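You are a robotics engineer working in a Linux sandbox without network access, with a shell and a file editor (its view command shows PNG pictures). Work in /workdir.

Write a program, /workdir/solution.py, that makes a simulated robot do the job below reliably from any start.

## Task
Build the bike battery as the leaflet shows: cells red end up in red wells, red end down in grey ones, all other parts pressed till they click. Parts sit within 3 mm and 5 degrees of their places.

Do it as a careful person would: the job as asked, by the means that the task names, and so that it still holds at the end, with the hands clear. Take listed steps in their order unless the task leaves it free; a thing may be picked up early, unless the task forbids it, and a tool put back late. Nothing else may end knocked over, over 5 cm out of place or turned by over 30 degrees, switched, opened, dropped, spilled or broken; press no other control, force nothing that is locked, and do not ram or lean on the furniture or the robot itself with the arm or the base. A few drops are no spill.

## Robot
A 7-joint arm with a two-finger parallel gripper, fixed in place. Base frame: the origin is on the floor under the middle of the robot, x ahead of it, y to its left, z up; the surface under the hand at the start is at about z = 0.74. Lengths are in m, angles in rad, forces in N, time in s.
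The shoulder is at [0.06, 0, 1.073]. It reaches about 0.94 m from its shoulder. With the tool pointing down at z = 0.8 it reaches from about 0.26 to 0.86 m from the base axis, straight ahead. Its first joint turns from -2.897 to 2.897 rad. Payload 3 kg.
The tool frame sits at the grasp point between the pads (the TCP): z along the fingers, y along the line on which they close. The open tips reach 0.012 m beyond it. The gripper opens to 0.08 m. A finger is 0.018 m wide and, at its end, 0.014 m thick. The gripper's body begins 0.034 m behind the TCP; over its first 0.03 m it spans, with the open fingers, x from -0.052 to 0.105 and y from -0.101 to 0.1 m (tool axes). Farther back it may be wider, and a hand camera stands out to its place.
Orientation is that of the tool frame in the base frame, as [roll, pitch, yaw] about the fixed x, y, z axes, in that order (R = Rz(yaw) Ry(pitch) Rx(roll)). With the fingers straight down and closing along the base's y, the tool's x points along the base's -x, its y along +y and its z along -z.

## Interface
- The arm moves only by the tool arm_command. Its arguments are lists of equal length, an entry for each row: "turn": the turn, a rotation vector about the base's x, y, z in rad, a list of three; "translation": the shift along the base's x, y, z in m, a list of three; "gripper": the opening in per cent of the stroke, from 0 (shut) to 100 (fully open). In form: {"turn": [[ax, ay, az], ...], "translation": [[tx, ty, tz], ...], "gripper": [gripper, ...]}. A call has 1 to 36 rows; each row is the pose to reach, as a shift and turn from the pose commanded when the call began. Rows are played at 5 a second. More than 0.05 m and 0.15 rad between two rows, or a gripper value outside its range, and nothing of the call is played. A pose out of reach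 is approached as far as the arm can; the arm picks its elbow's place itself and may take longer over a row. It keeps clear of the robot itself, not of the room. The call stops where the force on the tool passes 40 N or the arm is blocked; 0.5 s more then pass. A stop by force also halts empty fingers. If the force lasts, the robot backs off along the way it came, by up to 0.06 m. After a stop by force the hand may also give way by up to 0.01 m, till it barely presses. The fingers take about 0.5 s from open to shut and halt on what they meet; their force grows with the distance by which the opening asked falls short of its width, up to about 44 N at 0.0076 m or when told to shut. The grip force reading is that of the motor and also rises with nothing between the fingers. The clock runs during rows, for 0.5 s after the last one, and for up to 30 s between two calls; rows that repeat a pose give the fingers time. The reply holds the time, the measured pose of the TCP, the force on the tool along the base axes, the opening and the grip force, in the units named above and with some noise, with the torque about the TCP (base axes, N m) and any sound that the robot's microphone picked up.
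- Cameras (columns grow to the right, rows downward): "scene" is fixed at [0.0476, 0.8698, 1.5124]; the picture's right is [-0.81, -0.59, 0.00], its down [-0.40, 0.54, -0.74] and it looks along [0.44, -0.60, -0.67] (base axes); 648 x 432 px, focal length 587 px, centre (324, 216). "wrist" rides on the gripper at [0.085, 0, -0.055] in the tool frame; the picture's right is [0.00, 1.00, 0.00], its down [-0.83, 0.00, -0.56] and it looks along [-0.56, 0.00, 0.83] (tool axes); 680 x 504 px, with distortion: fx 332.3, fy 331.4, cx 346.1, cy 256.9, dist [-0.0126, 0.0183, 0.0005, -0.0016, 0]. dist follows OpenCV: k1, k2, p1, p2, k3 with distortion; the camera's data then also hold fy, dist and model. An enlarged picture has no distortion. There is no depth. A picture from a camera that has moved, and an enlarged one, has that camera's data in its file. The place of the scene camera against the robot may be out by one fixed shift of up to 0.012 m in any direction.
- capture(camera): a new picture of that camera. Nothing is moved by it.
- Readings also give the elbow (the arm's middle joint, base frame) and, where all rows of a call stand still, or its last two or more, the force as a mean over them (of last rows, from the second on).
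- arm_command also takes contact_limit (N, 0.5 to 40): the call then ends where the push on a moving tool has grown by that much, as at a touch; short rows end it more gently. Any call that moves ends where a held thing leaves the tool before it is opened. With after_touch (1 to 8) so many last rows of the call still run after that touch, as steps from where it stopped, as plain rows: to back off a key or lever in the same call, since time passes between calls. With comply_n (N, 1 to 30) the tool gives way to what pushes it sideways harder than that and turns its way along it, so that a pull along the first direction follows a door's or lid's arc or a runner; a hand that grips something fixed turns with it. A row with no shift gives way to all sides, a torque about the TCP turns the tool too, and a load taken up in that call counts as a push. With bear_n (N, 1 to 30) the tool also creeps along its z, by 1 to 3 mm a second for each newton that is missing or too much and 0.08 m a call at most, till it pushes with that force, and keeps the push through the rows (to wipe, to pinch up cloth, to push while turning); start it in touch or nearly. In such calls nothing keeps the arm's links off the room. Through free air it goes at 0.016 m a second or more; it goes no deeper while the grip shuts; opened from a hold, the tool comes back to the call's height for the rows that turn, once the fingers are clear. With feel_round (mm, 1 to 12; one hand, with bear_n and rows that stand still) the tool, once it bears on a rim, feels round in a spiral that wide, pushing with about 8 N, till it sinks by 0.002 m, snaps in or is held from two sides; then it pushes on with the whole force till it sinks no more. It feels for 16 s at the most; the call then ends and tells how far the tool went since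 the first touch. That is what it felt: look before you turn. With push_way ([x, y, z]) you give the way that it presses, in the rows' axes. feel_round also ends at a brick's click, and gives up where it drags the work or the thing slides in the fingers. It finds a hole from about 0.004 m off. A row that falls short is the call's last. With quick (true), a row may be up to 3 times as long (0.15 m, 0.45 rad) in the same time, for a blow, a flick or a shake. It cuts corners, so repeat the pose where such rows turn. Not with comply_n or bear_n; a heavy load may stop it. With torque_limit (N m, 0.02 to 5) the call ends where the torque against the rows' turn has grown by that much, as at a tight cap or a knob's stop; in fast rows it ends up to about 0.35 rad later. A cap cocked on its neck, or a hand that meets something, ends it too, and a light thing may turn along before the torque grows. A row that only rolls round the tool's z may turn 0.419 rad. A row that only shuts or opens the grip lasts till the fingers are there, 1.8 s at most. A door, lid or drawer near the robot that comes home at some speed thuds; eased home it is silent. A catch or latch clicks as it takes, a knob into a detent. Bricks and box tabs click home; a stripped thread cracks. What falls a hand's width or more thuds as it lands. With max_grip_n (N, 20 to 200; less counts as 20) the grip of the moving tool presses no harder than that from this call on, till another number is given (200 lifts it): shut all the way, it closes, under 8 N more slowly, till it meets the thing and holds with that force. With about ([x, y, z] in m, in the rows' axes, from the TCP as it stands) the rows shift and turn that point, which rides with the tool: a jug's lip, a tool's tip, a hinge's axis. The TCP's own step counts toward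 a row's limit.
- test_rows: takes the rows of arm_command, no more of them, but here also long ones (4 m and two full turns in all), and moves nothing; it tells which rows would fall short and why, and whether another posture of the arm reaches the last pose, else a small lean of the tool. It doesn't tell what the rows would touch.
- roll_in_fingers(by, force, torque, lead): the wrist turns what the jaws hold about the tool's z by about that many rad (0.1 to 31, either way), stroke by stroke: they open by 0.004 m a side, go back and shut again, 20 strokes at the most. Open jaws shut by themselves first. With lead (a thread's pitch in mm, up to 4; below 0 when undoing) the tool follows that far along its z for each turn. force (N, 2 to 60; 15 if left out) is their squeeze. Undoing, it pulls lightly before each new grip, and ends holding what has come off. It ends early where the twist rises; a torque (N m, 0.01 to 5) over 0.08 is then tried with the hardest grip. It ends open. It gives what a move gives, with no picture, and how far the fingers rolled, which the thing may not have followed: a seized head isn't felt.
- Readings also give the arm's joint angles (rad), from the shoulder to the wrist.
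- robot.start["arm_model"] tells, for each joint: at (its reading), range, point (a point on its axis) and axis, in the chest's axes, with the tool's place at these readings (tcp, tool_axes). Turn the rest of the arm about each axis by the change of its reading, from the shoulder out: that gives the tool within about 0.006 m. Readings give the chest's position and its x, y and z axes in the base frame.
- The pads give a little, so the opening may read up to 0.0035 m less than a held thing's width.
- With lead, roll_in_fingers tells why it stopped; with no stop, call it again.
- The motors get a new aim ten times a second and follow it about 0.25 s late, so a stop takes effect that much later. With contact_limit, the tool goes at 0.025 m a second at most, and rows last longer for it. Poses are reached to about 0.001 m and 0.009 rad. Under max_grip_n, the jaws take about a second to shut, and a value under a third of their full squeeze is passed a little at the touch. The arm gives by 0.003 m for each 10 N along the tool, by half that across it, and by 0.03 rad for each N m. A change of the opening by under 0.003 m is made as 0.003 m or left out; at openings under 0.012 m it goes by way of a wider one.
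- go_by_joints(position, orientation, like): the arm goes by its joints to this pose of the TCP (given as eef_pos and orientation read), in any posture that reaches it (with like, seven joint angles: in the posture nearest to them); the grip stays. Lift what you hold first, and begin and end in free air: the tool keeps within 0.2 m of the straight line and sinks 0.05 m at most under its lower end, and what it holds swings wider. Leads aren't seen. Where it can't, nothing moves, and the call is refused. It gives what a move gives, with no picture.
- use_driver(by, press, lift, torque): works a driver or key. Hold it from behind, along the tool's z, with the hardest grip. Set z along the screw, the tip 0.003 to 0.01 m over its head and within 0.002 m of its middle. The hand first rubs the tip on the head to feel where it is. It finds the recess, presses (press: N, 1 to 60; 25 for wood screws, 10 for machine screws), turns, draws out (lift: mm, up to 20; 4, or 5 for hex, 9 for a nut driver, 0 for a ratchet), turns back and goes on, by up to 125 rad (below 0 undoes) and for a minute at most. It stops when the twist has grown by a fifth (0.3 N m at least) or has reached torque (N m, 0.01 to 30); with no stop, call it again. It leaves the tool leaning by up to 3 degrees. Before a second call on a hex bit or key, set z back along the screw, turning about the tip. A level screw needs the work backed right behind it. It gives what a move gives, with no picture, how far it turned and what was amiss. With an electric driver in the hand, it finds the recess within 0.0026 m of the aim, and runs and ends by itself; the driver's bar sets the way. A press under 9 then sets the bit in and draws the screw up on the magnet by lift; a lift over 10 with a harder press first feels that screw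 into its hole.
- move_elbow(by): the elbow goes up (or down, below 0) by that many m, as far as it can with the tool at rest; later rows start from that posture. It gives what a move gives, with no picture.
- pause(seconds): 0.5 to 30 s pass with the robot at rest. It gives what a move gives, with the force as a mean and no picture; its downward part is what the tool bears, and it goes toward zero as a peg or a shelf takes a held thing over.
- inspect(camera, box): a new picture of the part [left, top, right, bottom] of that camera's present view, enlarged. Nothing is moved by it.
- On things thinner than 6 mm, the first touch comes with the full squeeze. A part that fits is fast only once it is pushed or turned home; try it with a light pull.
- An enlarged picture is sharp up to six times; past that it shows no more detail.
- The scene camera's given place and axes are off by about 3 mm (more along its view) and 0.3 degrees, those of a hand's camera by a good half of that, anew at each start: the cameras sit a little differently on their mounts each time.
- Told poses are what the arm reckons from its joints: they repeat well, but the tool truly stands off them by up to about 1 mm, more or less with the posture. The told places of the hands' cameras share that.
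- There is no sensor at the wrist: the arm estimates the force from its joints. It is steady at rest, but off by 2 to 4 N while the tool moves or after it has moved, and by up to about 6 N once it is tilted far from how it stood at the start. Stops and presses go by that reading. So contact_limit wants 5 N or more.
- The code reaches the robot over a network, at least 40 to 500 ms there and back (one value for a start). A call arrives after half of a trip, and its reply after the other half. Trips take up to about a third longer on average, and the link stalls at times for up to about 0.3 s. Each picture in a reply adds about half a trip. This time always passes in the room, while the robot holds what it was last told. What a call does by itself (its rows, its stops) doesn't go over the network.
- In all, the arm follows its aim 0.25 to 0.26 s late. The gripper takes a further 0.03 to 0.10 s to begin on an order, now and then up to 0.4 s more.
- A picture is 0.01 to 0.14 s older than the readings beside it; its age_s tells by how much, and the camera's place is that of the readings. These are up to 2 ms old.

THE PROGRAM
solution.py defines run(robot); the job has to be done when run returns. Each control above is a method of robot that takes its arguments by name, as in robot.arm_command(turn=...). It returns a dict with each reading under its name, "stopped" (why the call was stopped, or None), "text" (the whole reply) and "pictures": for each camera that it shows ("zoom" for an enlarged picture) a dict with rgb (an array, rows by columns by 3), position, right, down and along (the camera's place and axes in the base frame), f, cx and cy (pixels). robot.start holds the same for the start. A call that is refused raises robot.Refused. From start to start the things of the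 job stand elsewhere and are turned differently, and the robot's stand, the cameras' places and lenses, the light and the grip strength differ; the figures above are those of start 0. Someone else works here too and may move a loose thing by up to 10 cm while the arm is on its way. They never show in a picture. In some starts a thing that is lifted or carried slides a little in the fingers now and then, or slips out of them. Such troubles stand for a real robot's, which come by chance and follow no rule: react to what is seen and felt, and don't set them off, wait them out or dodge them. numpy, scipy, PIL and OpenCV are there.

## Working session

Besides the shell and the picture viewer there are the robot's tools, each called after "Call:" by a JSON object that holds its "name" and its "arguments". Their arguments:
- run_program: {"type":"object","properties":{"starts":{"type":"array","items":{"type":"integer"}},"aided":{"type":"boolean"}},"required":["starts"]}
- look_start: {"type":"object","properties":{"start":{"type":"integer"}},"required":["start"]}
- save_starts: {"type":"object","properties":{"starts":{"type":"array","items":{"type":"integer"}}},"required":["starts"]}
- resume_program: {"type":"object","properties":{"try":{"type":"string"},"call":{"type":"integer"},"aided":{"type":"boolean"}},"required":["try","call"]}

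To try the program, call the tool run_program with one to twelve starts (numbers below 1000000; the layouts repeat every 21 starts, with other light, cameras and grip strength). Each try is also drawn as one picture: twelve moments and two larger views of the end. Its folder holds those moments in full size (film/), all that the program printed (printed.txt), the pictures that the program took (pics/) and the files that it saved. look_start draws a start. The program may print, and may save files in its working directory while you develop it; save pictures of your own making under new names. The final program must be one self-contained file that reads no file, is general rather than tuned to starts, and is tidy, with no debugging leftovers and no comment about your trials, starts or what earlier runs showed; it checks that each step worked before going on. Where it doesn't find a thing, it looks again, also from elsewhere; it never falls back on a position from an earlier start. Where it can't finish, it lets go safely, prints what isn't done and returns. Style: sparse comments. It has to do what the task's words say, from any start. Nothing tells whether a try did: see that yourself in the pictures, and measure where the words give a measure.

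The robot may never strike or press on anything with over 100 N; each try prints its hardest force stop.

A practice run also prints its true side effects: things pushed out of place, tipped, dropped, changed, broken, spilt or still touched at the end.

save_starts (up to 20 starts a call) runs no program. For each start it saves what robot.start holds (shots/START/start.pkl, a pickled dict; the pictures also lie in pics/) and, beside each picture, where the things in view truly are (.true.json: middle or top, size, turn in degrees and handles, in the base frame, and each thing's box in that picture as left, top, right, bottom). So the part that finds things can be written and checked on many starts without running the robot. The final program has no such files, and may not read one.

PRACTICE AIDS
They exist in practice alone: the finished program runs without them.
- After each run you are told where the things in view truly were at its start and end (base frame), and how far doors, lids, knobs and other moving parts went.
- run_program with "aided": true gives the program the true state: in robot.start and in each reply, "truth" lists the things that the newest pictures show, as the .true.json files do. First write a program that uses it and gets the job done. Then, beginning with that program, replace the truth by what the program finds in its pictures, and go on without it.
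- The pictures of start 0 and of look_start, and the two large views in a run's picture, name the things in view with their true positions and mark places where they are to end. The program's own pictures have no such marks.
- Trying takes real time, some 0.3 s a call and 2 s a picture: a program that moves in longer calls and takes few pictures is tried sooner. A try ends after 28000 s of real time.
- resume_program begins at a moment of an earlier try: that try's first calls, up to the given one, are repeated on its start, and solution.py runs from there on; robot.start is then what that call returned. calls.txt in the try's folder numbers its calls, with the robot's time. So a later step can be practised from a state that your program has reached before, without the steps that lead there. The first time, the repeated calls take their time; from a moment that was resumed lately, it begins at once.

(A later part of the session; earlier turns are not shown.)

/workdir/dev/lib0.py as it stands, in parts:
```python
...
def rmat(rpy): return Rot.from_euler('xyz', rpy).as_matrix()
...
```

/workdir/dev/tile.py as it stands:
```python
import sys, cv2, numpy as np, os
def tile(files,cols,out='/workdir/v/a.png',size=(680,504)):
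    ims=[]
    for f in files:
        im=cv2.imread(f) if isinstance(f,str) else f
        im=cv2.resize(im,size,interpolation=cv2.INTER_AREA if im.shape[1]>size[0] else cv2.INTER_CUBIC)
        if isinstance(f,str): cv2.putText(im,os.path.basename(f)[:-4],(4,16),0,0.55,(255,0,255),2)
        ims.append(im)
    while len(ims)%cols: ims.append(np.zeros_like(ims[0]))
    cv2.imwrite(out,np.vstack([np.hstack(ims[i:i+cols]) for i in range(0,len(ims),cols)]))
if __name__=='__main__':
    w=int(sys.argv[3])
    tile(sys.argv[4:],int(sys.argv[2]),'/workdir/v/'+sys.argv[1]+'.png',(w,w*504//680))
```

View /workdir/v/a.png

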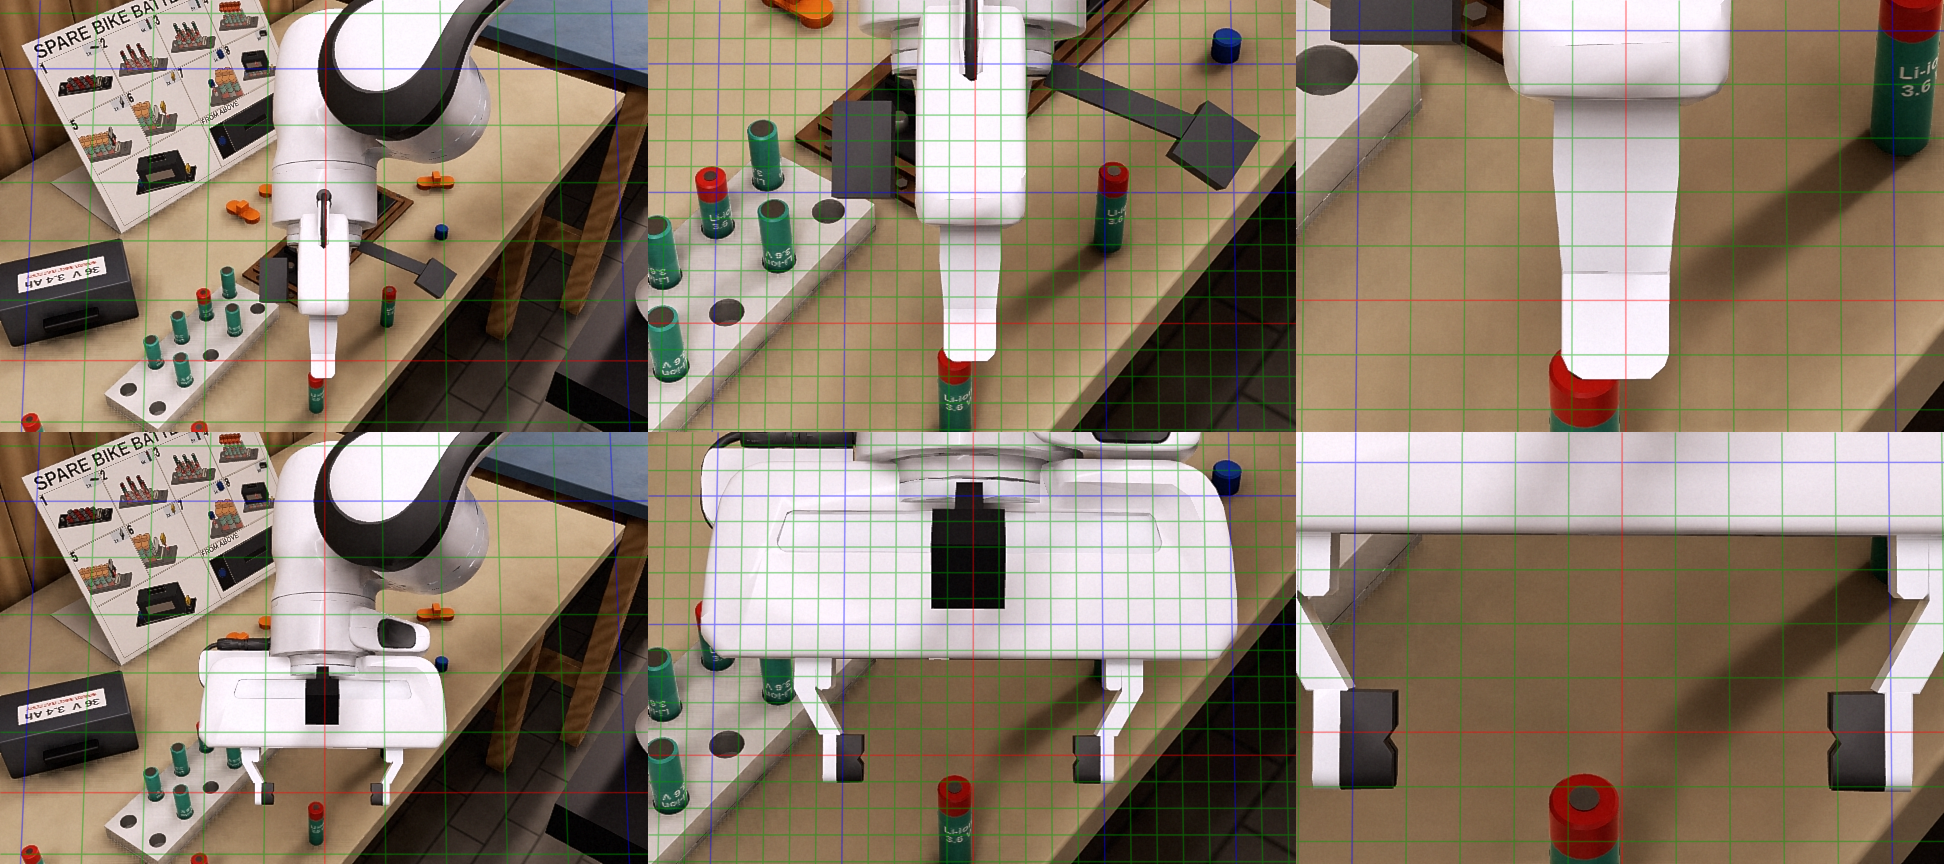

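```bash
cd /workdir; cat > dev/c0.py <<'EOF'
import sys; sys.path.insert(0,'dev')
from lib0 import *
import json
np.set_printoptions(precision=4,suppress=True,linewidth=220)
for i in range(20):
    d=pickle.load(open(f'shots/{i}/start.pkl','rb'));m=d['arm_model']; w=d['pictures']['wrist']
    R=rmat(d['orientation']); p=np.array(d['eef_pos'])
    s=f"{i:2d} {R.T@(w['position']-p)} {R.T@w['along']} {w['f']} {w['fy']} {w['cx']} {w['cy']} {w['dist'][:2]}"
    for c in ['wrist','scene']:
        im=d['pictures'][c]['rgb']; hsv=cv2.cvtColor(im.astype(np.float32)/255,cv2.COLOR_RGB2HSV)
        k=(hsv[...,0]>30)&(hsv[...,0]<60)&(hsv[...,1]<0.45)&(hsv[...,1]>0.1)&(hsv[...,2]>0.6)
        s+=f" {np.median(im[k],0)} {np.median(hsv[k],0).round(2)}"
    print(s)
EOF
python3 dev/c0.py; cd runs/005*; python3 ../../dev/tile.py a 3 600 w100.png w40.png wshut.png back_mid.png shut.png side2_big.png
```

```text
 0 [ 0.0847  0.0004 -0.0552] [-0.5608 -0.      0.8279] 332.3 331.4 346.1 256.9 [-0.0126  0.0183] [238. 213. 170.] [37.81  0.29  0.93] [220. 195. 165.] [32.5   0.25  0.86]
 1 [ 0.0839 -0.0003 -0.0552] [-0.5612  0.0024  0.8277] 332.3 331.4 346.1 256.9 [-0.0126  0.0183] [215. 196. 151.] [42.58  0.3   0.84] [215. 192. 144.] [40.    0.33  0.84]
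 2 [ 0.0843  0.0007 -0.0552] [-0.562  -0.0012  0.827 ] 332.3 331.4 346.1 256.9 [-0.0126  0.0183] [221. 201. 160.] [39.31  0.25  0.87] [220. 192. 148.] [36.52  0.32  0.86]
 3 [ 0.0848  0.001  -0.0549] [-0.5624  0.0001  0.827 ] 332.3 331.4 346.1 256.9 [-0.0126  0.0183] [208. 196. 163.] [43.08  0.22  0.82] [196. 181. 147.] [42.22  0.25  0.77]
 4 [ 0.086  -0.0004 -0.0552] [-0.564  -0.0012  0.8258] 332.3 331.4 346.1 256.9 [-0.0126  0.0183] [223. 212. 177.] [44.21  0.21  0.87] [205. 188. 154.] [38.89  0.25  0.8 ]
 5 [ 0.0847 -0.0011 -0.0553] [-0.5614 -0.0003  0.8276] 332.3 331.4 346.1 256.9 [-0.0126  0.0183] [207. 194. 166.] [40.43  0.19  0.81] [222. 211. 179.] [44.62  0.18  0.87]
 6 [ 0.085   0.001  -0.0556] [-0.5621 -0.0002  0.8271] 332.3 331.4 346.1 256.9 [-0.0126  0.0183] [197. 182. 156.] [37.83  0.21  0.77] [213. 196. 166.] [37.96  0.22  0.84]
 7 [ 0.0838 -0.0008 -0.0551] [-0.5631  0.0004  0.8264] 332.3 331.4 346.1 256.9 [-0.0126  0.0183] [223. 205. 178.] [35.51  0.2   0.87] [200. 185. 157.] [39.07  0.22  0.78]
 8 [ 0.0844 -0.0011 -0.0554] [-0.5621 -0.      0.8271] 332.3 331.4 346.1 256.9 [-0.0126  0.0183] [226. 196. 147.] [37.11  0.35  0.89] [224. 199. 153.] [38.46  0.32  0.88]
 9 [ 0.0841 -0.0009 -0.0555] [-0.5618 -0.0011  0.8273] 332.3 331.4 346.1 256.9 [-0.0126  0.0183] [212. 194. 163.] [38.49  0.23  0.83] [225. 211. 179.] [41.33  0.21  0.88]
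10 [ 0.084  -0.0004 -0.055 ] [-0.562   0.0008  0.827 ] 332.3 331.4 346.1 256.9 [-0.0126  0.0183] [215. 190. 144.] [38.63  0.33  0.84] [228. 199. 151.] [36.8   0.32  0.89]
11 [ 0.0847  0.0012 -0.0552] [-0.5626  0.0008  0.8268] 332.3 331.4 346.1 256.9 [-0.0126  0.0183] [231. 215. 180.] [40.41  0.22  0.91] [228. 209. 176.] [39.18  0.23  0.89]
12 [ 0.0849 -0.0009 -0.0553] [-0.5621 -0.0014  0.827 ] 332.3 331.4 346.1 256.9 [-0.0126  0.0183] [224. 205. 170.] [38.89  0.24  0.88] [207. 192. 160.] [41.05  0.23  0.81]
13 [ 0.0857 -0.0001 -0.0553] [-0.5621 -0.0012  0.8271] 332.3 331.4 346.1 256.9 [-0.0126  0.0183] [201. 183. 157.] [40.    0.16  0.79] [227. 207. 170.] [38.89  0.25  0.89]
14 [ 0.0847  0.0009 -0.0553] [-0.5603 -0.0027  0.8283] 332.3 331.4 346.1 256.9 [-0.0126  0.0183] [234. 215. 169.] [43.2   0.27  0.92] [215. 193. 151.] [38.71  0.3   0.84]
15 [ 0.0859 -0.0002 -0.0551] [-0.562  -0.0001  0.8272] 332.3 331.4 346.1 256.9 [-0.0126  0.0183] [235. 227. 197.] [46.05  0.16  0.92] [210. 197. 169.] [40.54  0.2   0.82]
16 [ 0.0865 -0.0003 -0.0549] [-0.5612  0.      0.8277] 332.3 331.4 346.1 256.9 [-0.0126  0.0183] [215. 199. 159.] [42.71  0.26  0.84] [201. 186. 142.] [44.08  0.3   0.79]
17 [ 0.0845 -0.0011 -0.0553] [-0.5633 -0.0007  0.8262] 332.3 331.4 346.1 256.9 [-0.0126  0.0183] [239. 237. 209.] [55.71  0.12  0.94] [224. 207. 174.] [39.57  0.22  0.88]
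18 [ 0.0857 -0.0008 -0.0553] [-0.5635  0.      0.8262] 332.3 331.4 346.1 256.9 [-0.0126  0.0183] [255. 239. 186.] [46.76  0.26  1.  ] [217. 199. 157.] [41.45  0.28  0.85]
19 [ 0.0838  0.0006 -0.0553] [-0.563  -0.0023  0.8264] 332.3 331.4 346.1 256.9 [-0.0126  0.0183] [192. 178. 141.] [43.02  0.27  0.75] [214. 199. 164.] [42.22  0.23  0.84]
```

View /workdir/v/a.png

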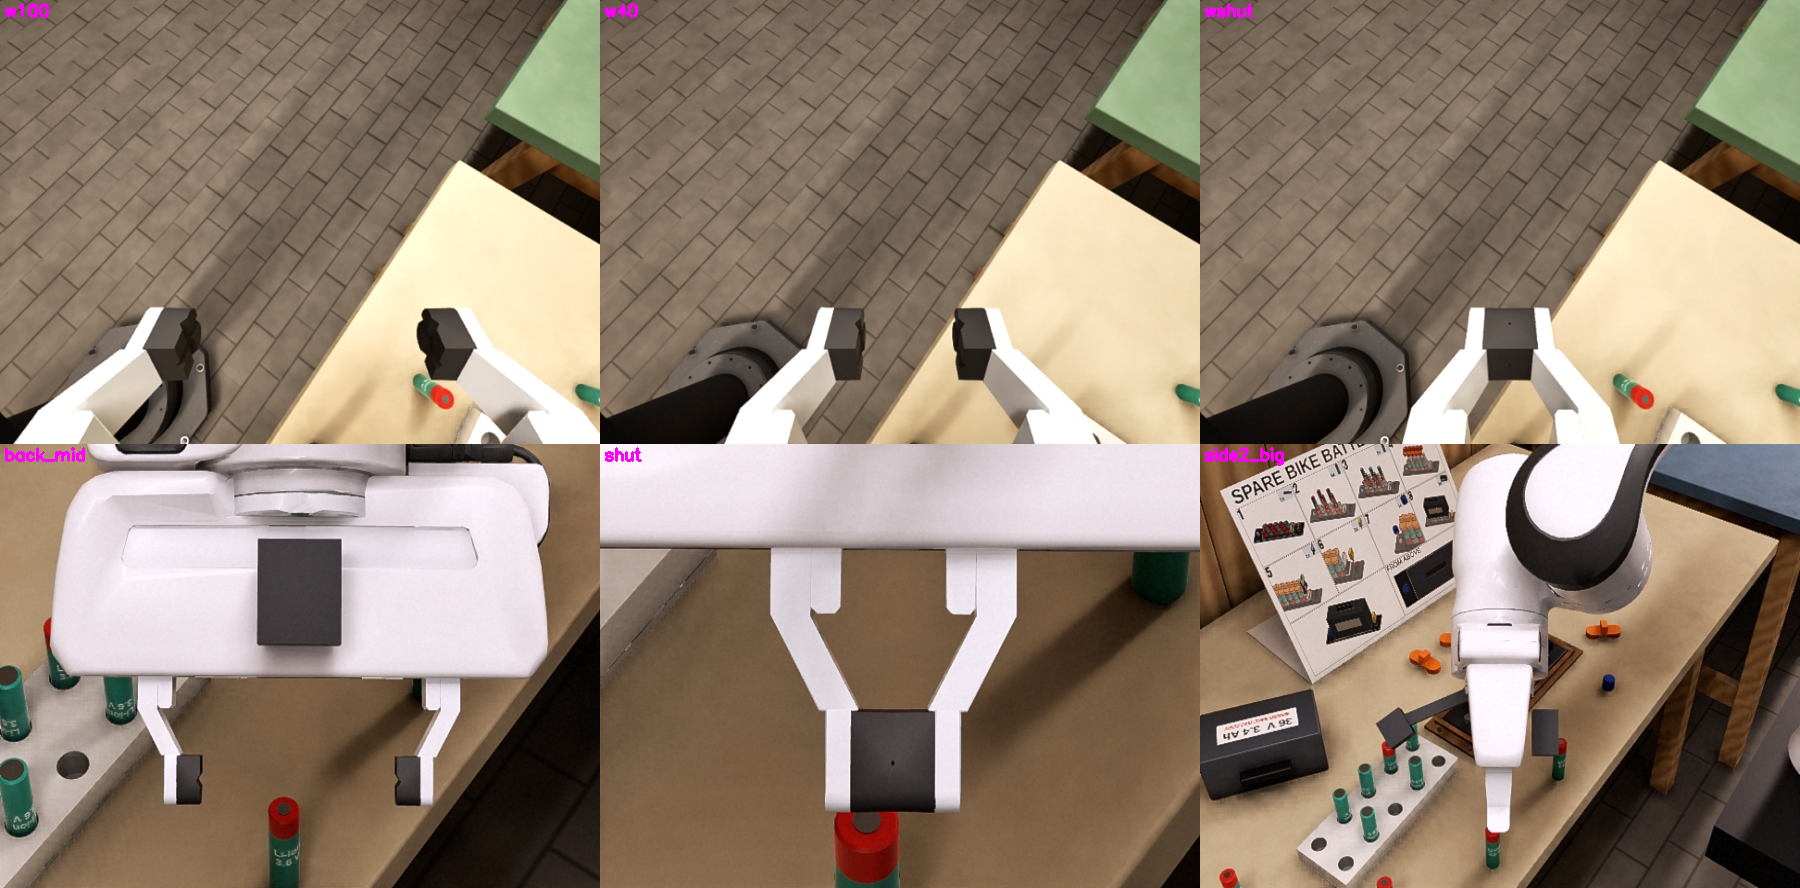

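```bash
cd /workdir; cat > dev/c1.py <<'EOF'
import sys; sys.path.insert(0,'dev')
from lib0 import *
from tile import tile
out=[]
for i in range(12):
    d=pickle.load(open(f'shots/{i}/start.pkl','rb')); im=d['pictures']['wrist']['rgb'][:,:,::-1]
    c=cv2.resize(im[340:440,150:250],(300,300),interpolation=cv2.INTER_CUBIC)
    cv2.line(c,(0,33),(300,33),(0,0,255),1); cv2.line(c,(210,0),(210,300),(0,0,255),1)
    out.append(c)
tile(out,6,size=(300,300))
EOF
python3 dev/c1.py
```

```text
(no output)
```

View /workdir/v/a.png

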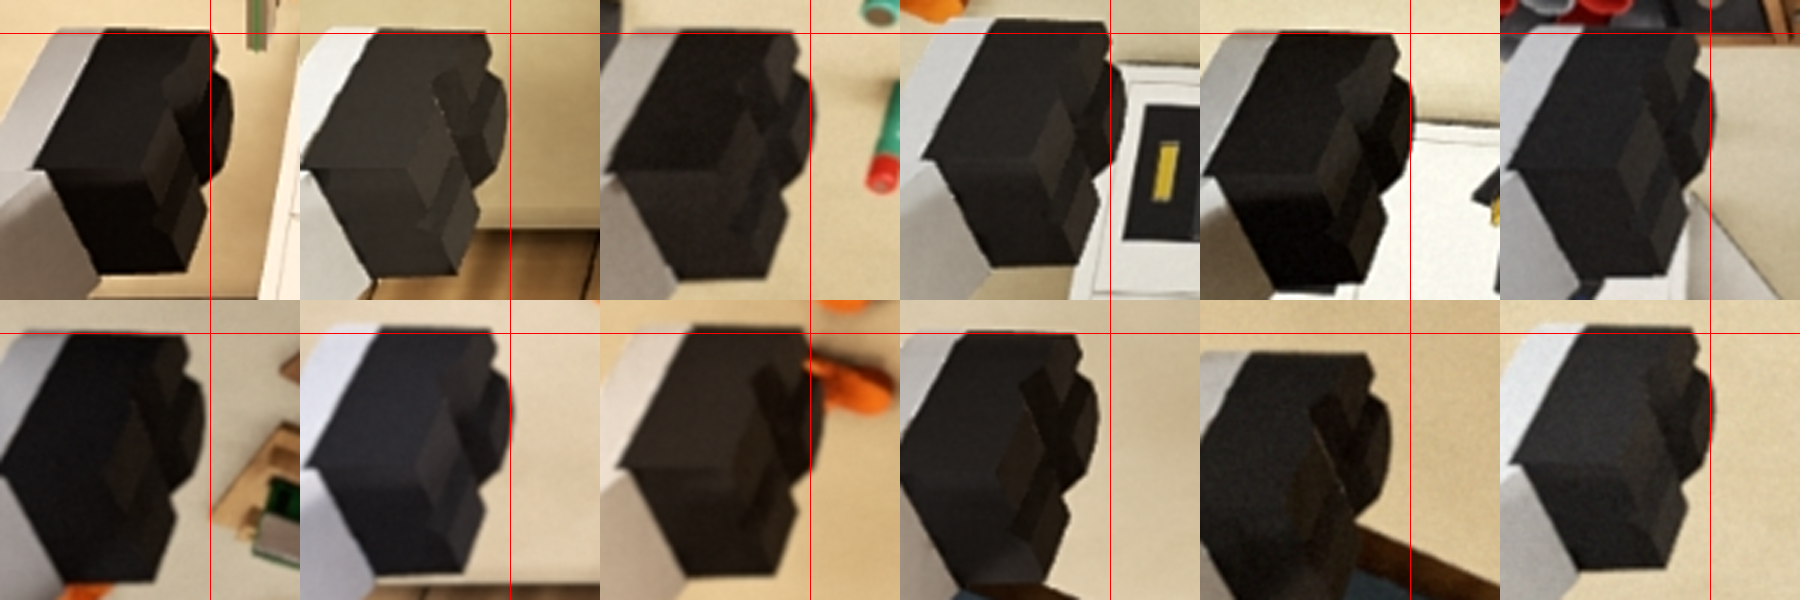

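```bash
cd /workdir; mkdir -p src; cat > src/01_base.py <<'EOF'
"""Builds the spare bike battery: cells, bridges, control board, fuse, socket cap and cover."""
import itertools

import cv2
import numpy as np
from scipy import ndimage
from scipy.spatial import ConvexHull
from scipy.spatial.transform import Rotation

MM = 0.001
DEG = np.pi / 180
X, Y, Z = np.eye(3)


class Trouble(Exception):
    """A step did not work out."""


# ---------------------------------------------------------------- poses

def unit(v):
    return v / np.linalg.norm(v)


def pose(R=None, p=(0, 0, 0)):
    T = np.eye(4)
    if R is not None:
        T[:3, :3] = R
    T[:3, 3] = p
    return T


def shift(*p):
    return pose(None, p[0] if len(p) == 1 else p)


def turn(vector):
    return pose(cv2.Rodrigues(np.asarray(vector, float))[0])


def turn_of(T):
    return Rotation.from_matrix(T[:3, :3]).as_rotvec()


def inv(T):
    return pose(T[:3, :3].T, -T[:3, :3].T @ T[:3, 3])


def apply(T, points):
    return points @ T[:3, :3].T + T[:3, 3]


def frame(y, z, p=(0, 0, 0)):
    z = unit(np.asarray(z, float))
    y = unit(y - z * (y @ z))
    return pose(np.stack([np.cross(y, z), y, z], 1), p)


def heading(angle):
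    return np.array([np.cos(angle), np.sin(angle), 0.0])


def apart(A, B):
    return np.linalg.norm(A[:3, 3] - B[:3, 3]), np.linalg.norm(turn_of(inv(A) @ B))


def nudged(T, x):
    """T shifted by x[:3] and turned about its own origin by x[3:], both in the outer axes."""
    return pose(turn(x[3:])[:3, :3] @ T[:3, :3], T[:3, 3] + x[:3])


def between(A, B, k):
    return nudged(A, k * np.r_[B[:3, 3] - A[:3, 3], turn_of(B @ inv(A))])


def ramp(v, low, high):
    return np.clip((v - low) / (high - low), 0, 1)


EOF
cat > src/02_vision.py <<'EOF'
# ---------------------------------------------------------------- pictures

def colour_score(rgb, name):
    """How well colours (float, 0..1) match a named colour, from 0 to 1."""
    hsv = cv2.cvtColor(np.ascontiguousarray(rgb, np.float32).reshape(-1, 1, 3), cv2.COLOR_RGB2HSV)
    h, s, v = np.moveaxis(hsv.reshape(rgb.shape), -1, 0)

    def tint(a, b, c, d, pale, full):
        hue = (h - a) % 360 + a
        return ramp(hue, a, b) * ramp(hue, d, c) * ramp(s, pale, full) * ramp(v * s, 0.035, 0.08)

    if name == "red":
        return tint(-28, -16, 9, 15, 0.28, 0.5)
    if name == "teal":
        return tint(125, 142, 185, 200, 0.14, 0.3)
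    if name == "cell":
        return np.maximum(tint(-28, -16, 9, 15, 0.28, 0.5), tint(125, 142, 185, 200, 0.14, 0.3))
    if name == "orange":
        return np.maximum(tint(7, 12, 38, 45, 0.62, 0.78), tint(7, 12, 24, 29, 0.3, 0.45) * ramp(v, 0.8, 0.95))
    if name == "yellow":
        return tint(38, 44, 64, 72, 0.5, 0.65)
    if name == "blue":
        return tint(195, 205, 238, 250, 0.3, 0.45)
    if name == "green":
        return tint(80, 98, 146, 156, 0.25, 0.42)
    if name == "dark":
        return np.maximum(ramp(v * s, 0.14, 0.08) * ramp(v, 0.75, 0.55), 0)
    if name == "white":
        return ramp(s, 0.2, 0.12) * ramp(v, 0.45, 0.6)
    if name == "light":
        return ramp(v, 0.25, 0.5)
    return np.ones_like(v)


class View:
    """A picture with its camera. `told` is the camera's pose as given, `T` as corrected."""

    def __init__(self, picture, correction=np.eye(4)):
        self.rgb = picture["rgb"]
        self.size = np.array(self.rgb.shape[1::-1])
        self.f = np.array([picture["f"], picture.get("fy", picture["f"])])
        self.c = np.array([picture["cx"], picture["cy"]]) - 0.5
        self.dist = np.array(picture.get("dist", np.zeros(5)), float)
        self.told = frame(np.array(picture["down"]), picture["along"], picture["position"])
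        self.T = self.told @ correction
        self.hidden = []
        self.scores = {}

    def project(self, points, T=None):
        T = self.T if T is None else T
        P = (points - T[:3, 3]) @ T[:3, :3]
        depth = np.maximum(P[..., 2], 1e-3)
        x, y = P[..., 0] / depth, P[..., 1] / depth
        if self.dist.any():
            k1, k2, p1, p2, k3 = self.dist
            r = np.minimum(x * x + y * y, 4)
            s = 1 + r * (k1 + r * (k2 + r * k3))
            x, y = x * s + 2 * p1 * x * y + p2 * (r + 2 * x * x), y * s + p1 * (r + 2 * y * y) + 2 * p2 * x * y
        return np.stack([x, y], -1) * self.f + self.c

    def depth(self, points):
        return (points - self.T[:3, 3]) @ self.T[:3, 2]

    def on_level(self, pixels, z):
        K = np.array([[self.f[0], 0, self.c[0]], [0, self.f[1], self.c[1]], [0, 0, 1]])
        flat = cv2.undistortPoints(np.asarray(pixels, float).reshape(-1, 1, 2), K, self.dist)[:, 0]
        rays = np.c_[flat, np.ones(len(flat))] @ self.T[:3, :3].T
        return self.T[:3, 3] + rays * ((z - self.T[2, 3]) / np.minimum(rays[:, 2], -1e-3))[:, None]

    def inside(self, pixels, border=0):
        return np.all((pixels >= border) & (pixels <= self.size - 1 - border), -1)

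    def score(self, name):
        if name not in self.scores:
            self.scores[name] = (255 * colour_score(self.rgb / np.float32(255), name)).astype(np.uint8)
        return self.scores[name]


class Solid:
    """A convex piece of a thing, in the thing's own axes."""

    def __init__(self, points, colour=None):
        self.points = np.asarray(points, float)
        self.colour = colour
        self.planes = np.unique(ConvexHull(self.points).equations.round(7), axis=0)
        self.middle = self.points.mean(0)
        self.radius = np.linalg.norm(self.points - self.middle, axis=1).max()

    def cuts(self, eye, points, grow):
        """Where the lines from the eye (0) through the points (1) enter the piece; inf if they miss it."""
        rays = points - eye
        entry = np.full(len(points), np.inf)
        to = self.middle - eye
        near = to @ to - (rays @ to) ** 2 / (rays * rays).sum(1) < (self.radius + 2 * abs(grow)) ** 2
        if near.any():
            gap = self.planes[:, :3] @ eye + self.planes[:, 3] - grow
            slope = rays[near] @ self.planes[:, :3].T
            t = -gap / np.where(np.abs(slope) < 1e-12, 1e-12, slope)
            first = np.where(slope < 0, t, -np.inf).max(1)
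            last = np.where(slope >= 0, t, np.inf).min(1)
            entry[near] = np.where((first < last) & (last > 0), first, np.inf)
        return entry


def block(size, at=(0, 0, 0), colour=None, rounded=0.0):
    corners = np.array(list(itertools.product((-1, 1), repeat=3)))
    ball = np.array([unit(np.array(v, float)) for v in itertools.product((0, 1, 2), repeat=3) if max(v) == 2])
    inner = np.array(size) / 2 - rounded
    points = corners[:, None] * (inner + rounded * ball) if rounded else corners * inner
    return Solid((points.reshape(-1, 3) + at) * MM, colour)


def drum(profile, centres=((0, 0),), colour=None):
    """Rings of (diameter, height) round one or more upright axes."""
    a = np.arange(40) * np.pi / 20
    rings = [np.c_[x + d / 2 * np.cos(a), y + d / 2 * np.sin(a), z + 0 * a] for d, z in profile for x, y in centres]
    return Solid(np.vstack(rings) * MM, colour)


def outline(view, solids, T, others, spacing):
    """Visible points on the outlines of the coloured pieces: places in the thing's axes, image normals, pieces."""
    eye = apply(inv(T), view.T[:3, 3])
    found = []
    for k, solid in enumerate(solids):
        world = apply(T, solid.points)
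        if solid.colour is None or view.depth(world).min() < 0.02:
            continue
        pixels = view.project(world)
        ring = cv2.convexHull(pixels.astype(np.float32), returnPoints=False)[:, 0]
        a, b = ring, np.roll(ring, -1)
        side = pixels[b] - pixels[a]
        length = np.linalg.norm(side, axis=1) + 1e-9
        ends = np.cumsum(length)
        at = np.arange(spacing / 2, ends[-1], max(spacing, ends[-1] / 400))
        i = np.searchsorted(ends, at)
        t = (1 - (ends[i] - at) / length[i])[:, None]
        points = solid.points[a[i]] * (1 - t) + solid.points[b[i]] * t
        normals = np.c_[side[i, 1], -side[i, 0]] / length[i, None]
        normals *= np.sign((normals * (pixels[a[i]] - pixels.mean(0))).sum(1))[:, None]
        keep = view.inside(view.project(apply(T, points)), 4)
        for j, other in enumerate(solids):
            if j != k and keep.any():
                same = other.colour == solid.colour
                keep &= other.cuts(eye, points, 0.3 * MM if same else -0.3 * MM) > (1e6 if same else 0.999)
        found.append((points[keep], normals[keep], np.full(keep.sum(), k)))
    if not found:
        return np.zeros((0, 3)), np.zeros((0, 2)), np.zeros(0, int)
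    points, normals, piece = (np.concatenate(f) for f in zip(*found))
    keep = ~covered(view, apply(T, points), others)
    return points[keep], normals[keep], piece[keep]


def covered(view, points, others=()):
    """Which points lie behind the fingers or behind other things, given as (pieces, pose)."""
    hidden = np.zeros(len(points), bool)
    for solids, T in itertools.chain(view.hidden, others):
        back = inv(T)
        eye, local = apply(back, view.T[:3, 3]), apply(back, points)
        for solid in solids:
            hidden |= solid.cuts(eye, local, 0.6 * MM) < 0.995
    return hidden


def find_edges(view, pixels, normals, colours, reach):
    """Looks along the normals for the step out of each piece's colour. Gives offsets in pixels and weights."""
    step = max(0.5, reach / 24)
    n = int(np.ceil(reach / step))
    pad = int(np.ceil(2.5 / step)) + 1
    t = np.arange(-n - pad, n + pad + 1) * step
    along = np.c_[-normals[:, 1], normals[:, 0]]
    strips = 0
    for side in (-1, 0, 1):
        grid = ((pixels + side * along)[:, None] + t[:, None] * normals[:, None]).astype(np.float32)
        strips = strips + cv2.remap(view.rgb, grid[..., 0], grid[..., 1], cv2.INTER_LINEAR,
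                                    borderMode=cv2.BORDER_REPLICATE) / np.float32(3 * 255)
    match = np.zeros(strips.shape[:2])
    for name in set(colours):
        match[colours == name] = colour_score(strips[colours == name], name)
    slope = ndimage.gaussian_filter1d(strips, max(1, 0.8 / step), axis=1, order=1, mode="nearest") / step
    strength = np.linalg.norm(slope, axis=2)
    inner, outer = match[:, :-2 * pad], match[:, 2 * pad:]
    middle = strength[:, pad:-pad]
    peak = (middle >= strength[:, pad - 1:-pad - 1]) & (middle >= strength[:, pad + 1:len(t) - pad + 1])
    change = np.where((colours == "any")[:, None], 1, np.maximum(inner - outer, 0))
    merit = peak * change * middle / (middle + 0.03 / max(1, step))
    best = (merit * np.exp(-0.7 * (t[pad:-pad] / reach) ** 2)).argmax(1)
    rows = np.arange(len(best))
    a, b, c = (strength[rows, best + pad + k] for k in (-1, 0, 1))
    offset = t[best + pad] + step * np.clip(0.5 * (a - c) / np.minimum(a - 2 * b + c, -1e-9), -1, 1)
    return offset, ramp(merit[rows, best], 0.1, 0.45)


def measure(view, solids, T, others, reach):
    """Edge points of a thing in one view: places, normals, measured positions along them, weights, m per pixel."""
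    scale = max(view.depth(T[:3, 3]), 0.03) / view.f[0]
    points, normals, piece = outline(view, solids, T, others, max(2.5, 0.5 * MM / scale))
    if not len(points):
        return None
    pixels = view.project(apply(T, points))
    colours = np.array([s.colour or "" for s in solids])[piece]
    offset, weight = find_edges(view, pixels, normals, colours, max(reach / scale, 2))
    return points, normals, (pixels * normals).sum(1) + offset, weight, scale


def solve(misses, weights, slack, start, width):
    """Robust least squares over x; slack is the spread expected of each entry of start + x."""
    x = np.zeros(len(slack))
    r0 = misses(x)
    free = np.flatnonzero(slack)
    J = np.stack([(misses(np.eye(len(x))[k] * 1e-5) - r0) / 1e-5 for k in free], 1)
    prior = (width / slack[free]) ** 2
    w = weights
    for k in (3, 2, 1.4, 1, 1, 1):
        w = weights / (1 + ((r0 + J @ x[free]) / (k * width)) ** 2) ** 2
        x[free] = -np.linalg.solve((J.T * w) @ J + np.diag(prior), (J.T * w) @ r0 + prior * start[free])
    return x, r0 + J @ x[free]


def fit(views, solids, T, slack, reaches, others=()):
    """Moves T till the thing's outline lies on the edges seen. Gives the pose and the share of it that does."""
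    total = np.zeros(6)
    share = 0.0
    for reach in reaches:
        seen = [(v, m) for v in views for m in [measure(v, solids, T, others, reach)] if m]
        if not seen or sum(m[3].sum() for _, m in seen) < 6:
            return T, 0.0

        def misses(x):
            moved = nudged(T, x)
            return np.concatenate([((v.project(apply(moved, m[0])) * m[1]).sum(1) - m[2]) * m[4] for v, m in seen])

        weights = np.concatenate([m[3] for _, m in seen])
        pixel = np.concatenate([np.full(len(m[3]), m[4]) for _, m in seen])
        x, left = solve(misses, weights, np.asarray(slack, float), total, max(reach / 4, 0.6 * pixel.mean()))
        T, total = nudged(T, x), total + x
        share = np.mean((weights > 0.2) & (np.abs(left) < 0.4 * MM + 1.2 * pixel))
    return T, share


EOF
cat > dev/geo.py <<'EOF'
exec(open('/workdir/src/01_base.py').read()); exec(open('/workdir/src/02_vision.py').read())
import pickle, glob, sys
sys.path.insert(0,'/workdir/dev')
from tile import tile
np.set_printoptions(precision=3,suppress=True,linewidth=200)
MOUNT=frame(np.array([-0.827,0,-0.562]),[-0.562,0,0.827],[0.085,0,-0.055])
def fingers(w):
    out=[]
    for s in (-1,1):
        out+=[Solid(np.array([[x,s*(w/2+y),z] for x in (-10.5,10.5) for y in (-2,17) for z in (-10,13)])*MM),
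              Solid(np.array([[x,s*(w/2+y),z] for x in (-13,13) for y,z in ((5,-8),(17,-8),(28,-24),(28,-40),(10,-40),(10,-24))])*MM)]
    return out
F80=fingers(80)
def load(n,corr=np.eye(4)):
    p=pickle.load(open(n+'.pkl','rb')); p['rgb']=np.ascontiguousarray(cv2.imread(n+'.png')[:,:,::-1]); v=View(p,corr); v.name=n.split('/')[-1]
    v.hidden=[(F80,v.told@inv(MOUNT))]; return v
def draw(v,solids,T,others=(),reach=None):
    im=np.ascontiguousarray(v.rgb[:,:,::-1]).copy()
    pts,n,k=outline(v,solids,T,others,3)
    for u in v.project(apply(T,pts)): cv2.circle(im,tuple(np.int32(u*16)),12,(255,255,0),-1,cv2.LINE_AA,4)
    return im
def shapefit(views,make,x0,T,slack,xs,reaches,cal=None,pv=0):
    """fits shape parameters x (mm), pose, optionally camera correction and per view shifts"""
    x0=np.array(x0,float); xs=np.array(xs,float); D=np.eye(4) if cal is None else cal; n=len(x0); sh=np.zeros((len(views),3))
    for reach in reaches:
        S=make(x0); dS=[make(x0+np.eye(n)[i]*0.01) for i in range(n)]
        seen=[]
        for iv,v in enumerate(views):
            if cal is not None: v.T=shift(sh[iv])@v.told@D
            m=measure(v,S,T,(),reach)
            if not m: continue
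            allp=np.vstack([s.points for s in S if s.colour]); dall=np.stack([(np.vstack([s.points for s in d if s.colour])-allp)/1e-5 for d in dS],-1) if n else np.zeros((len(allp),3,0))
            sc=max(v.depth(T[:3,3]),0.03)/v.f[0]
            _,_,piece=outline(v,S,T,(),max(2.5,0.5*MM/sc))
            own=np.concatenate([np.full(len(s.points),k) for k,s in enumerate(S) if s.colour])
            d=np.linalg.norm(m[0][:,None]-allp[None],axis=2)+(piece[:,None]!=own[None])*1
            i0=d.argmin(1); a=allp[i0]; e=m[0]-a; f=allp[None]-a[:,None]
            L=np.linalg.norm(f,axis=2)+1e-12
            bad=np.linalg.norm(e,axis=1)[:,None]+d-L+(L<1e-9); i1=bad.argmin(1); t=(np.linalg.norm(e,axis=1)/L[np.arange(len(i1)),i1]).clip(0,1)[:,None,None]
            seen.append((iv,v,m,dall[i0]*(1-t)+dall[i1]*t))
        def misses(x):
            M=nudged(T,x[:6]); Dx=D@nudged(np.eye(4),x[6:12])
            return np.concatenate([((v.project(apply(M,m[0]+dp@x[12:12+n]),(shift(sh[iv]+x[12+n+3*iv:15+n+3*iv])@v.told@Dx) if cal is not None else None)*m[1]).sum(1)-m[2])*m[4] for iv,v,m,dp in seen])
        w=np.concatenate([m[3] for _,_,m,_ in seen])
        sl=np.r_[slack,([0.003]*3+[0.005]*3) if cal is not None else [0]*6,xs*MM,[pv]*(3*len(views))]
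        x,left=solve(misses,w,sl,np.r_[np.zeros(12+n),sh.ravel()],max(reach/4,1e-4))
        T=nudged(T,x[:6]); D=D@nudged(np.eye(4),x[6:12]); x0=x0+x[12:12+n]/MM; sh+=x[12+n:].reshape(-1,3)
    k=w>0.2
    print('pose',T[:3,3]*1000,Rotation.from_matrix(T[:3,:3]).as_euler('xyz',degrees=True),'x',x0,'found',k.mean().round(2),'mad mm',(np.median(np.abs(left[k]))/MM).round(3))
    if cal is not None: print('cal',D[:3,3]*1000,turn_of(D)/DEG)
    return x0,T,D
EOF
cat > dev/g1.py <<'EOF'
exec(open('/workdir/dev/geo.py').read())
V=[load(f[:-4]) for f in sorted(glob.glob('/workdir/runs/003_start0/base_*[abc].pkl'))]
# base frame: x across (away from robot), y along (towards the peg), origin under the middle well pair on the table
def make(x):
    pitch,row,d,top=x
    return [drum([(d,10),(d,top)],[((2*r-1)*row/2,(c-2)*pitch)],'red' if (r+c)%2==0 else None) for r in (0,1) for c in range(5)]
T=shift(0.563,0.193,0.74)
v=[v for v in V if v.name=='base_0_5b'][0]
x=[24.5,38,24,35]
im=v.score('red'); n,l,st,c=cv2.connectedComponentsWithStats((im>128).astype(np.uint8)); print(v.on_level(c[1:][st[1:,4]>1000],0.77))
cv2.imwrite('/workdir/v/a.png',draw(v,make(x),T))
EOF
python3 dev/g1.py
```

```text
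[[0.524 0.142 0.77 ]
 [0.525 0.198 0.77 ]
 [0.56  0.168 0.77 ]
 [0.56  0.222 0.77 ]]
```

```bash
cd /workdir; cat > dev/g1.py <<'EOF'
exec(open('/workdir/dev/geo.py').read())
V=[load(f[:-4]) for f in sorted(glob.glob('/workdir/runs/003_start0/base_*[abc].pkl'))]
def make(x):
    pitch,row,d,top,d0=x
    return [drum([(d0,22),(d,top)],[((2*r-1)*row/2,(c-2)*pitch)],'red' if (r+c)%2==0 else None) for r in (0,1) for c in range(5)]
T=shift(0.542,0.195,0.74)
x=[25,38,24,35,24]
x,T,D=shapefit(V,make,x,T,[.01,.01,0,0,0,.1],[2,2,2,5,2],np.array([4,3,2,1.5,1,1,.6,.6])*MM,cal=np.eye(4))
x,T,D=shapefit(V,make,x,T,[.01,.01,0,0,0,.1],[2,2,2,5,2],np.array([1,1,.6,.6,.5,.5])*MM,cal=D)
print((MOUNT@D)[:3,3]*1000)
pickle.dump((x,T,D),open('dev/g1.pkl','wb'))
for v in V:
    T2,s=fit([v],make(x),T,[.01,.01,0,0,0,0],[1*MM,.6*MM,.5*MM]); print(v.name,(T2[:3,3]-T[:3,3])*1000,round(s,2))
tile([draw(v,make(x),T) for v in V if v.name in('base_0_5b','base_0_20b','base_90_25b')],3)
EOF
time python3 dev/g1.py
```

```text
pose [539.918 193.099 740.   ] [0.    0.    0.088] x [25.986 37.99  24.052 37.851 24.119] found 0.77 mad mm 0.063
cal [-1.466 -1.757 -1.85 ] [-0.177  0.006 -0.157]
pose [539.915 193.099 740.   ] [0.    0.    0.092] x [25.989 37.994 24.064 37.856 24.117] found 0.75 mad mm 0.061
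cal [-1.489 -1.594 -1.873] [-0.14   0.012 -0.157]
[ 87.371  -1.489 -55.654]
base_-90_10a [-0.018  0.076  0.   ] 0.79
base_-90_10b [-0.038  0.028  0.   ] 0.81
base_-90_10c [-0.016 -0.036  0.   ] 0.73
base_-90_25a [0.52  1.023 0.   ] 0.8
base_-90_25b [0.512 0.915 0.   ] 0.79
base_-90_25c [ 0.46  -0.045  0.   ] 0.71
base_0_20a [0.052 0.021 0.   ] 0.86
base_0_20b [0.016 0.01  0.   ] 0.83
base_0_20c [ 0.014 -0.014  0.   ] 0.83
base_0_5a [ 0.015 -0.003  0.   ] 0.88
base_0_5b [0.016 0.012 0.   ] 0.73
base_0_5c [ 0.028 -0.028  0.   ] 0.7
base_180_8a [-0.015 -0.035  0.   ] 0.7
base_180_8b [0.034 0.006 0.   ] 0.71
base_180_8c [0.005 0.074 0.   ] 0.72
base_90_10a [-0.037 -0.066  0.   ] 0.53
base_90_10b [-0.047 -0.11   0.   ] 0.71
base_90_10c [-0.061 -0.026  0.   ] 0.76
base_90_25a [ 0.006 -0.082  0.   ] 0.79
base_90_25b [ 0.057 -0.065  0.   ] 0.84
base_90_25c [0.002 0.087 0.   ] 0.87
real	0m6.731s
user	0m6.637s
sys	0m0.230s
```

View /workdir/v/a.png

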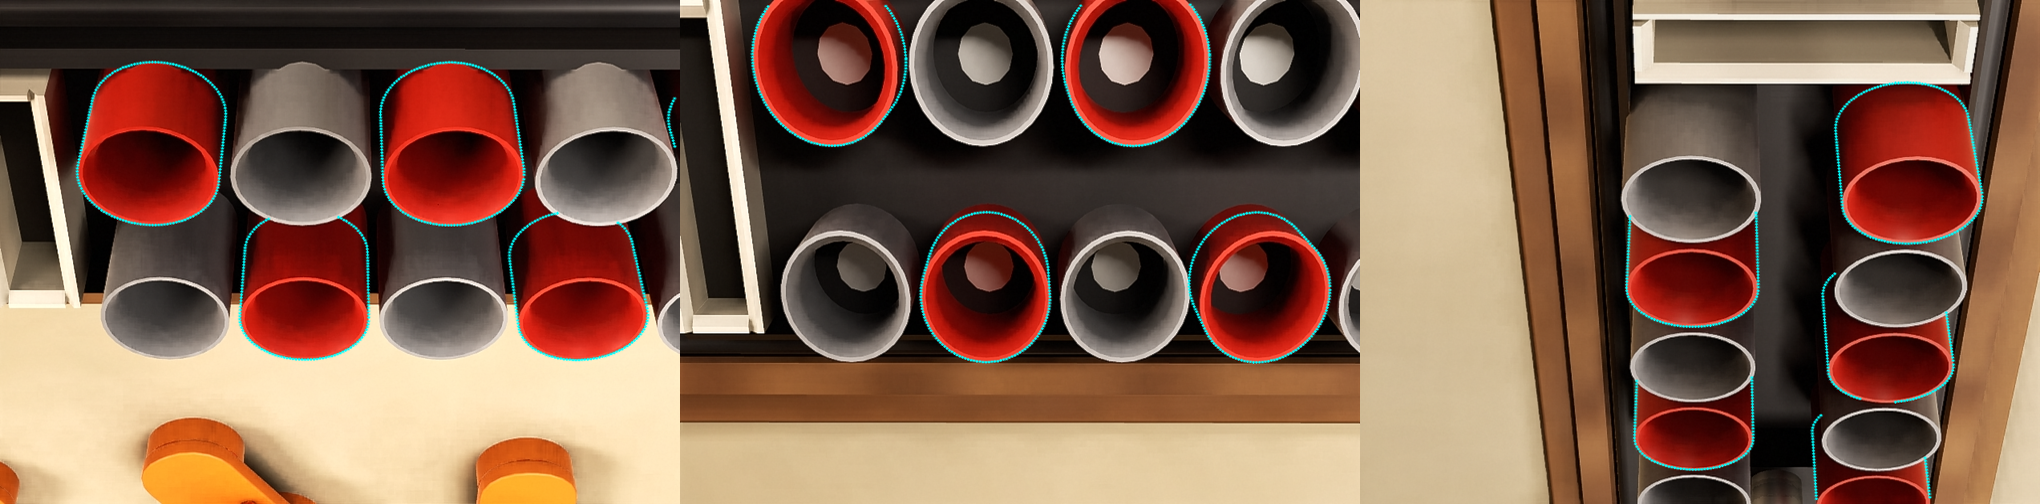

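```bash
cd /workdir; cat >> dev/geo.py <<'EOF'
def rect(v,T,xr,yr,z,res):
    xs=np.arange(xr[0],xr[1],res); ys=np.arange(yr[0],yr[1],res)
    G=np.stack(list(np.meshgrid(xs,ys,indexing='ij'))+[np.full((len(xs),len(ys)),z)],-1)*MM
    u=v.project(apply(T,G)).astype(np.float32)
    return cv2.remap(v.rgb,u[...,0],u[...,1],cv2.INTER_CUBIC), v.inside(u).all()
def gridded(im,xr,yr,res,step=5,gamma=1):
    im=np.ascontiguousarray((255*(im[:,:,::-1]/255.)**gamma).astype(np.uint8)); ov=im.copy()
    for x in range(int(np.ceil(xr[0]/step))*step,int(xr[1]),step):
        r=int(round((x-xr[0])/res)); cv2.line(ov,(0,r),(9999,r),(255,255,0),1); cv2.putText(im,str(x),(0,r-2),0,0.4,(255,0,255),1)
    for y in range(int(np.ceil(yr[0]/step))*step,int(yr[1]),step):
        c=int(round((y-yr[0])/res)); cv2.line(ov,(c,0),(c,9999),(255,255,0),1); cv2.putText(im,str(y),(c+1,12),0,0.4,(255,0,255),1)
    return cv2.addWeighted(im,0.75,ov,0.25,0)
def sweep(V,T,xr,yr,zs,res=0.2):
    out=[]
    for z in zs:
        G=[]
        for v in V:
            im,ok=rect(v,T,xr,yr,z,res)
            if ok and not covered(v,apply(T,np.array([[np.mean(xr),np.mean(yr),z]])*MM))[0]:
                g=ndimage.gaussian_gradient_magnitude(np.log(im.mean(2)+10),1.0); g-=g.mean(); G.append((g/np.linalg.norm(g)).ravel())
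        G=np.array(G); out.append(((G@G.T).sum()-len(G))/max(1,len(G)*(len(G)-1)))
    out=np.array(out); pk=[i for i in range(1,len(zs)-1) if out[i]>=out[i-1] and out[i]>=out[i+1]]
    return sorted([(round(float(out[i]),2),round(float(zs[i]),2)) for i in pk],reverse=True)[:4]
EOF
cat > dev/g2.py <<'EOF'
exec(open('/workdir/dev/geo.py').read())
x,T,D=pickle.load(open('dev/g1.pkl','rb'))
V=[load(f[:-4],D) for f in sorted(glob.glob('/workdir/runs/003_start0/base_*[abc].pkl')) if '-90_25' not in f]
N={v.name:v for v in V}
zs=np.arange(-4,42,0.25)
for n,xr,yr in [('white',(-30,30),(-87,-68)),('fuse',(-20,20),(-122,-100)),('peg',(-8,8),(80,100)),('wellbottom',(-26,-12),(-7,7)),('rim',(-36,36),(64,72)),('plate',(-45,45),(100,120)),('jig',(-60,60),(120,145))]:
    print(n,sweep(V,T,xr,yr,zs))
EOF
time python3 dev/g2.py
```

```text
white [(0.37, 27.75), (0.36, 26.0), (0.23, 29.5), (0.19, 24.25)]
fuse [(0.44, 25.75), (0.32, 27.5), (0.17, 23.0), (0.15, 23.75)]
peg [(0.36, 24.0), (0.23, 14.0), (0.17, 32.5), (0.15, 11.0)]
wellbottom [(0.11, -1.5), (0.11, -2.75), (0.09, 41.25), (0.09, 8.0)]
rim [(0.15, 26.25), (0.14, 23.0), (0.11, 18.0), (0.11, 15.25)]
plate [(0.36, 11.5), (0.27, 36.5), (0.23, -3.0), (0.22, 0.0)]
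jig [(0.0, 41.5), (0.0, 41.25), (0.0, 41.0), (0.0, 40.75)]
real	1m7.326s
user	1m30.112s
sys	0m11.918s
```

```bash
cd /workdir; cat > dev/g2.py <<'EOF'
exec(open('/workdir/dev/geo.py').read())
x,T,D=pickle.load(open('dev/g1.pkl','rb'))
V=[load(f[:-4],D) for f in sorted(glob.glob('/workdir/runs/003_start0/base_*[abc].pkl')) if '-90_25' not in f]
N={v.name:v for v in V}
out=[]
for n,z,xr,yr in [('base_90_10a',27.6,(-32,32),(-125,-60)),('base_-90_10a',27.6,(-32,32),(-125,-60)),('base_0_5a',27.6,(-32,32),(-125,-60)),('base_0_5c',24,(-32,32),(55,120)),('base_-90_10c',14,(-32,32),(55,120)),('base_0_5c',37.85,(-32,32),(5,70))]:
    im,_=rect(N[n],T,xr,yr,z,0.1); out.append(gridded(im,xr,yr,0.1,gamma=0.6))
tile(out,3,size=(650,640))
EOF
time python3 dev/g2.py
```

```text
real	0m1.225s
user	0m0.969s
sys	0m0.243s
```

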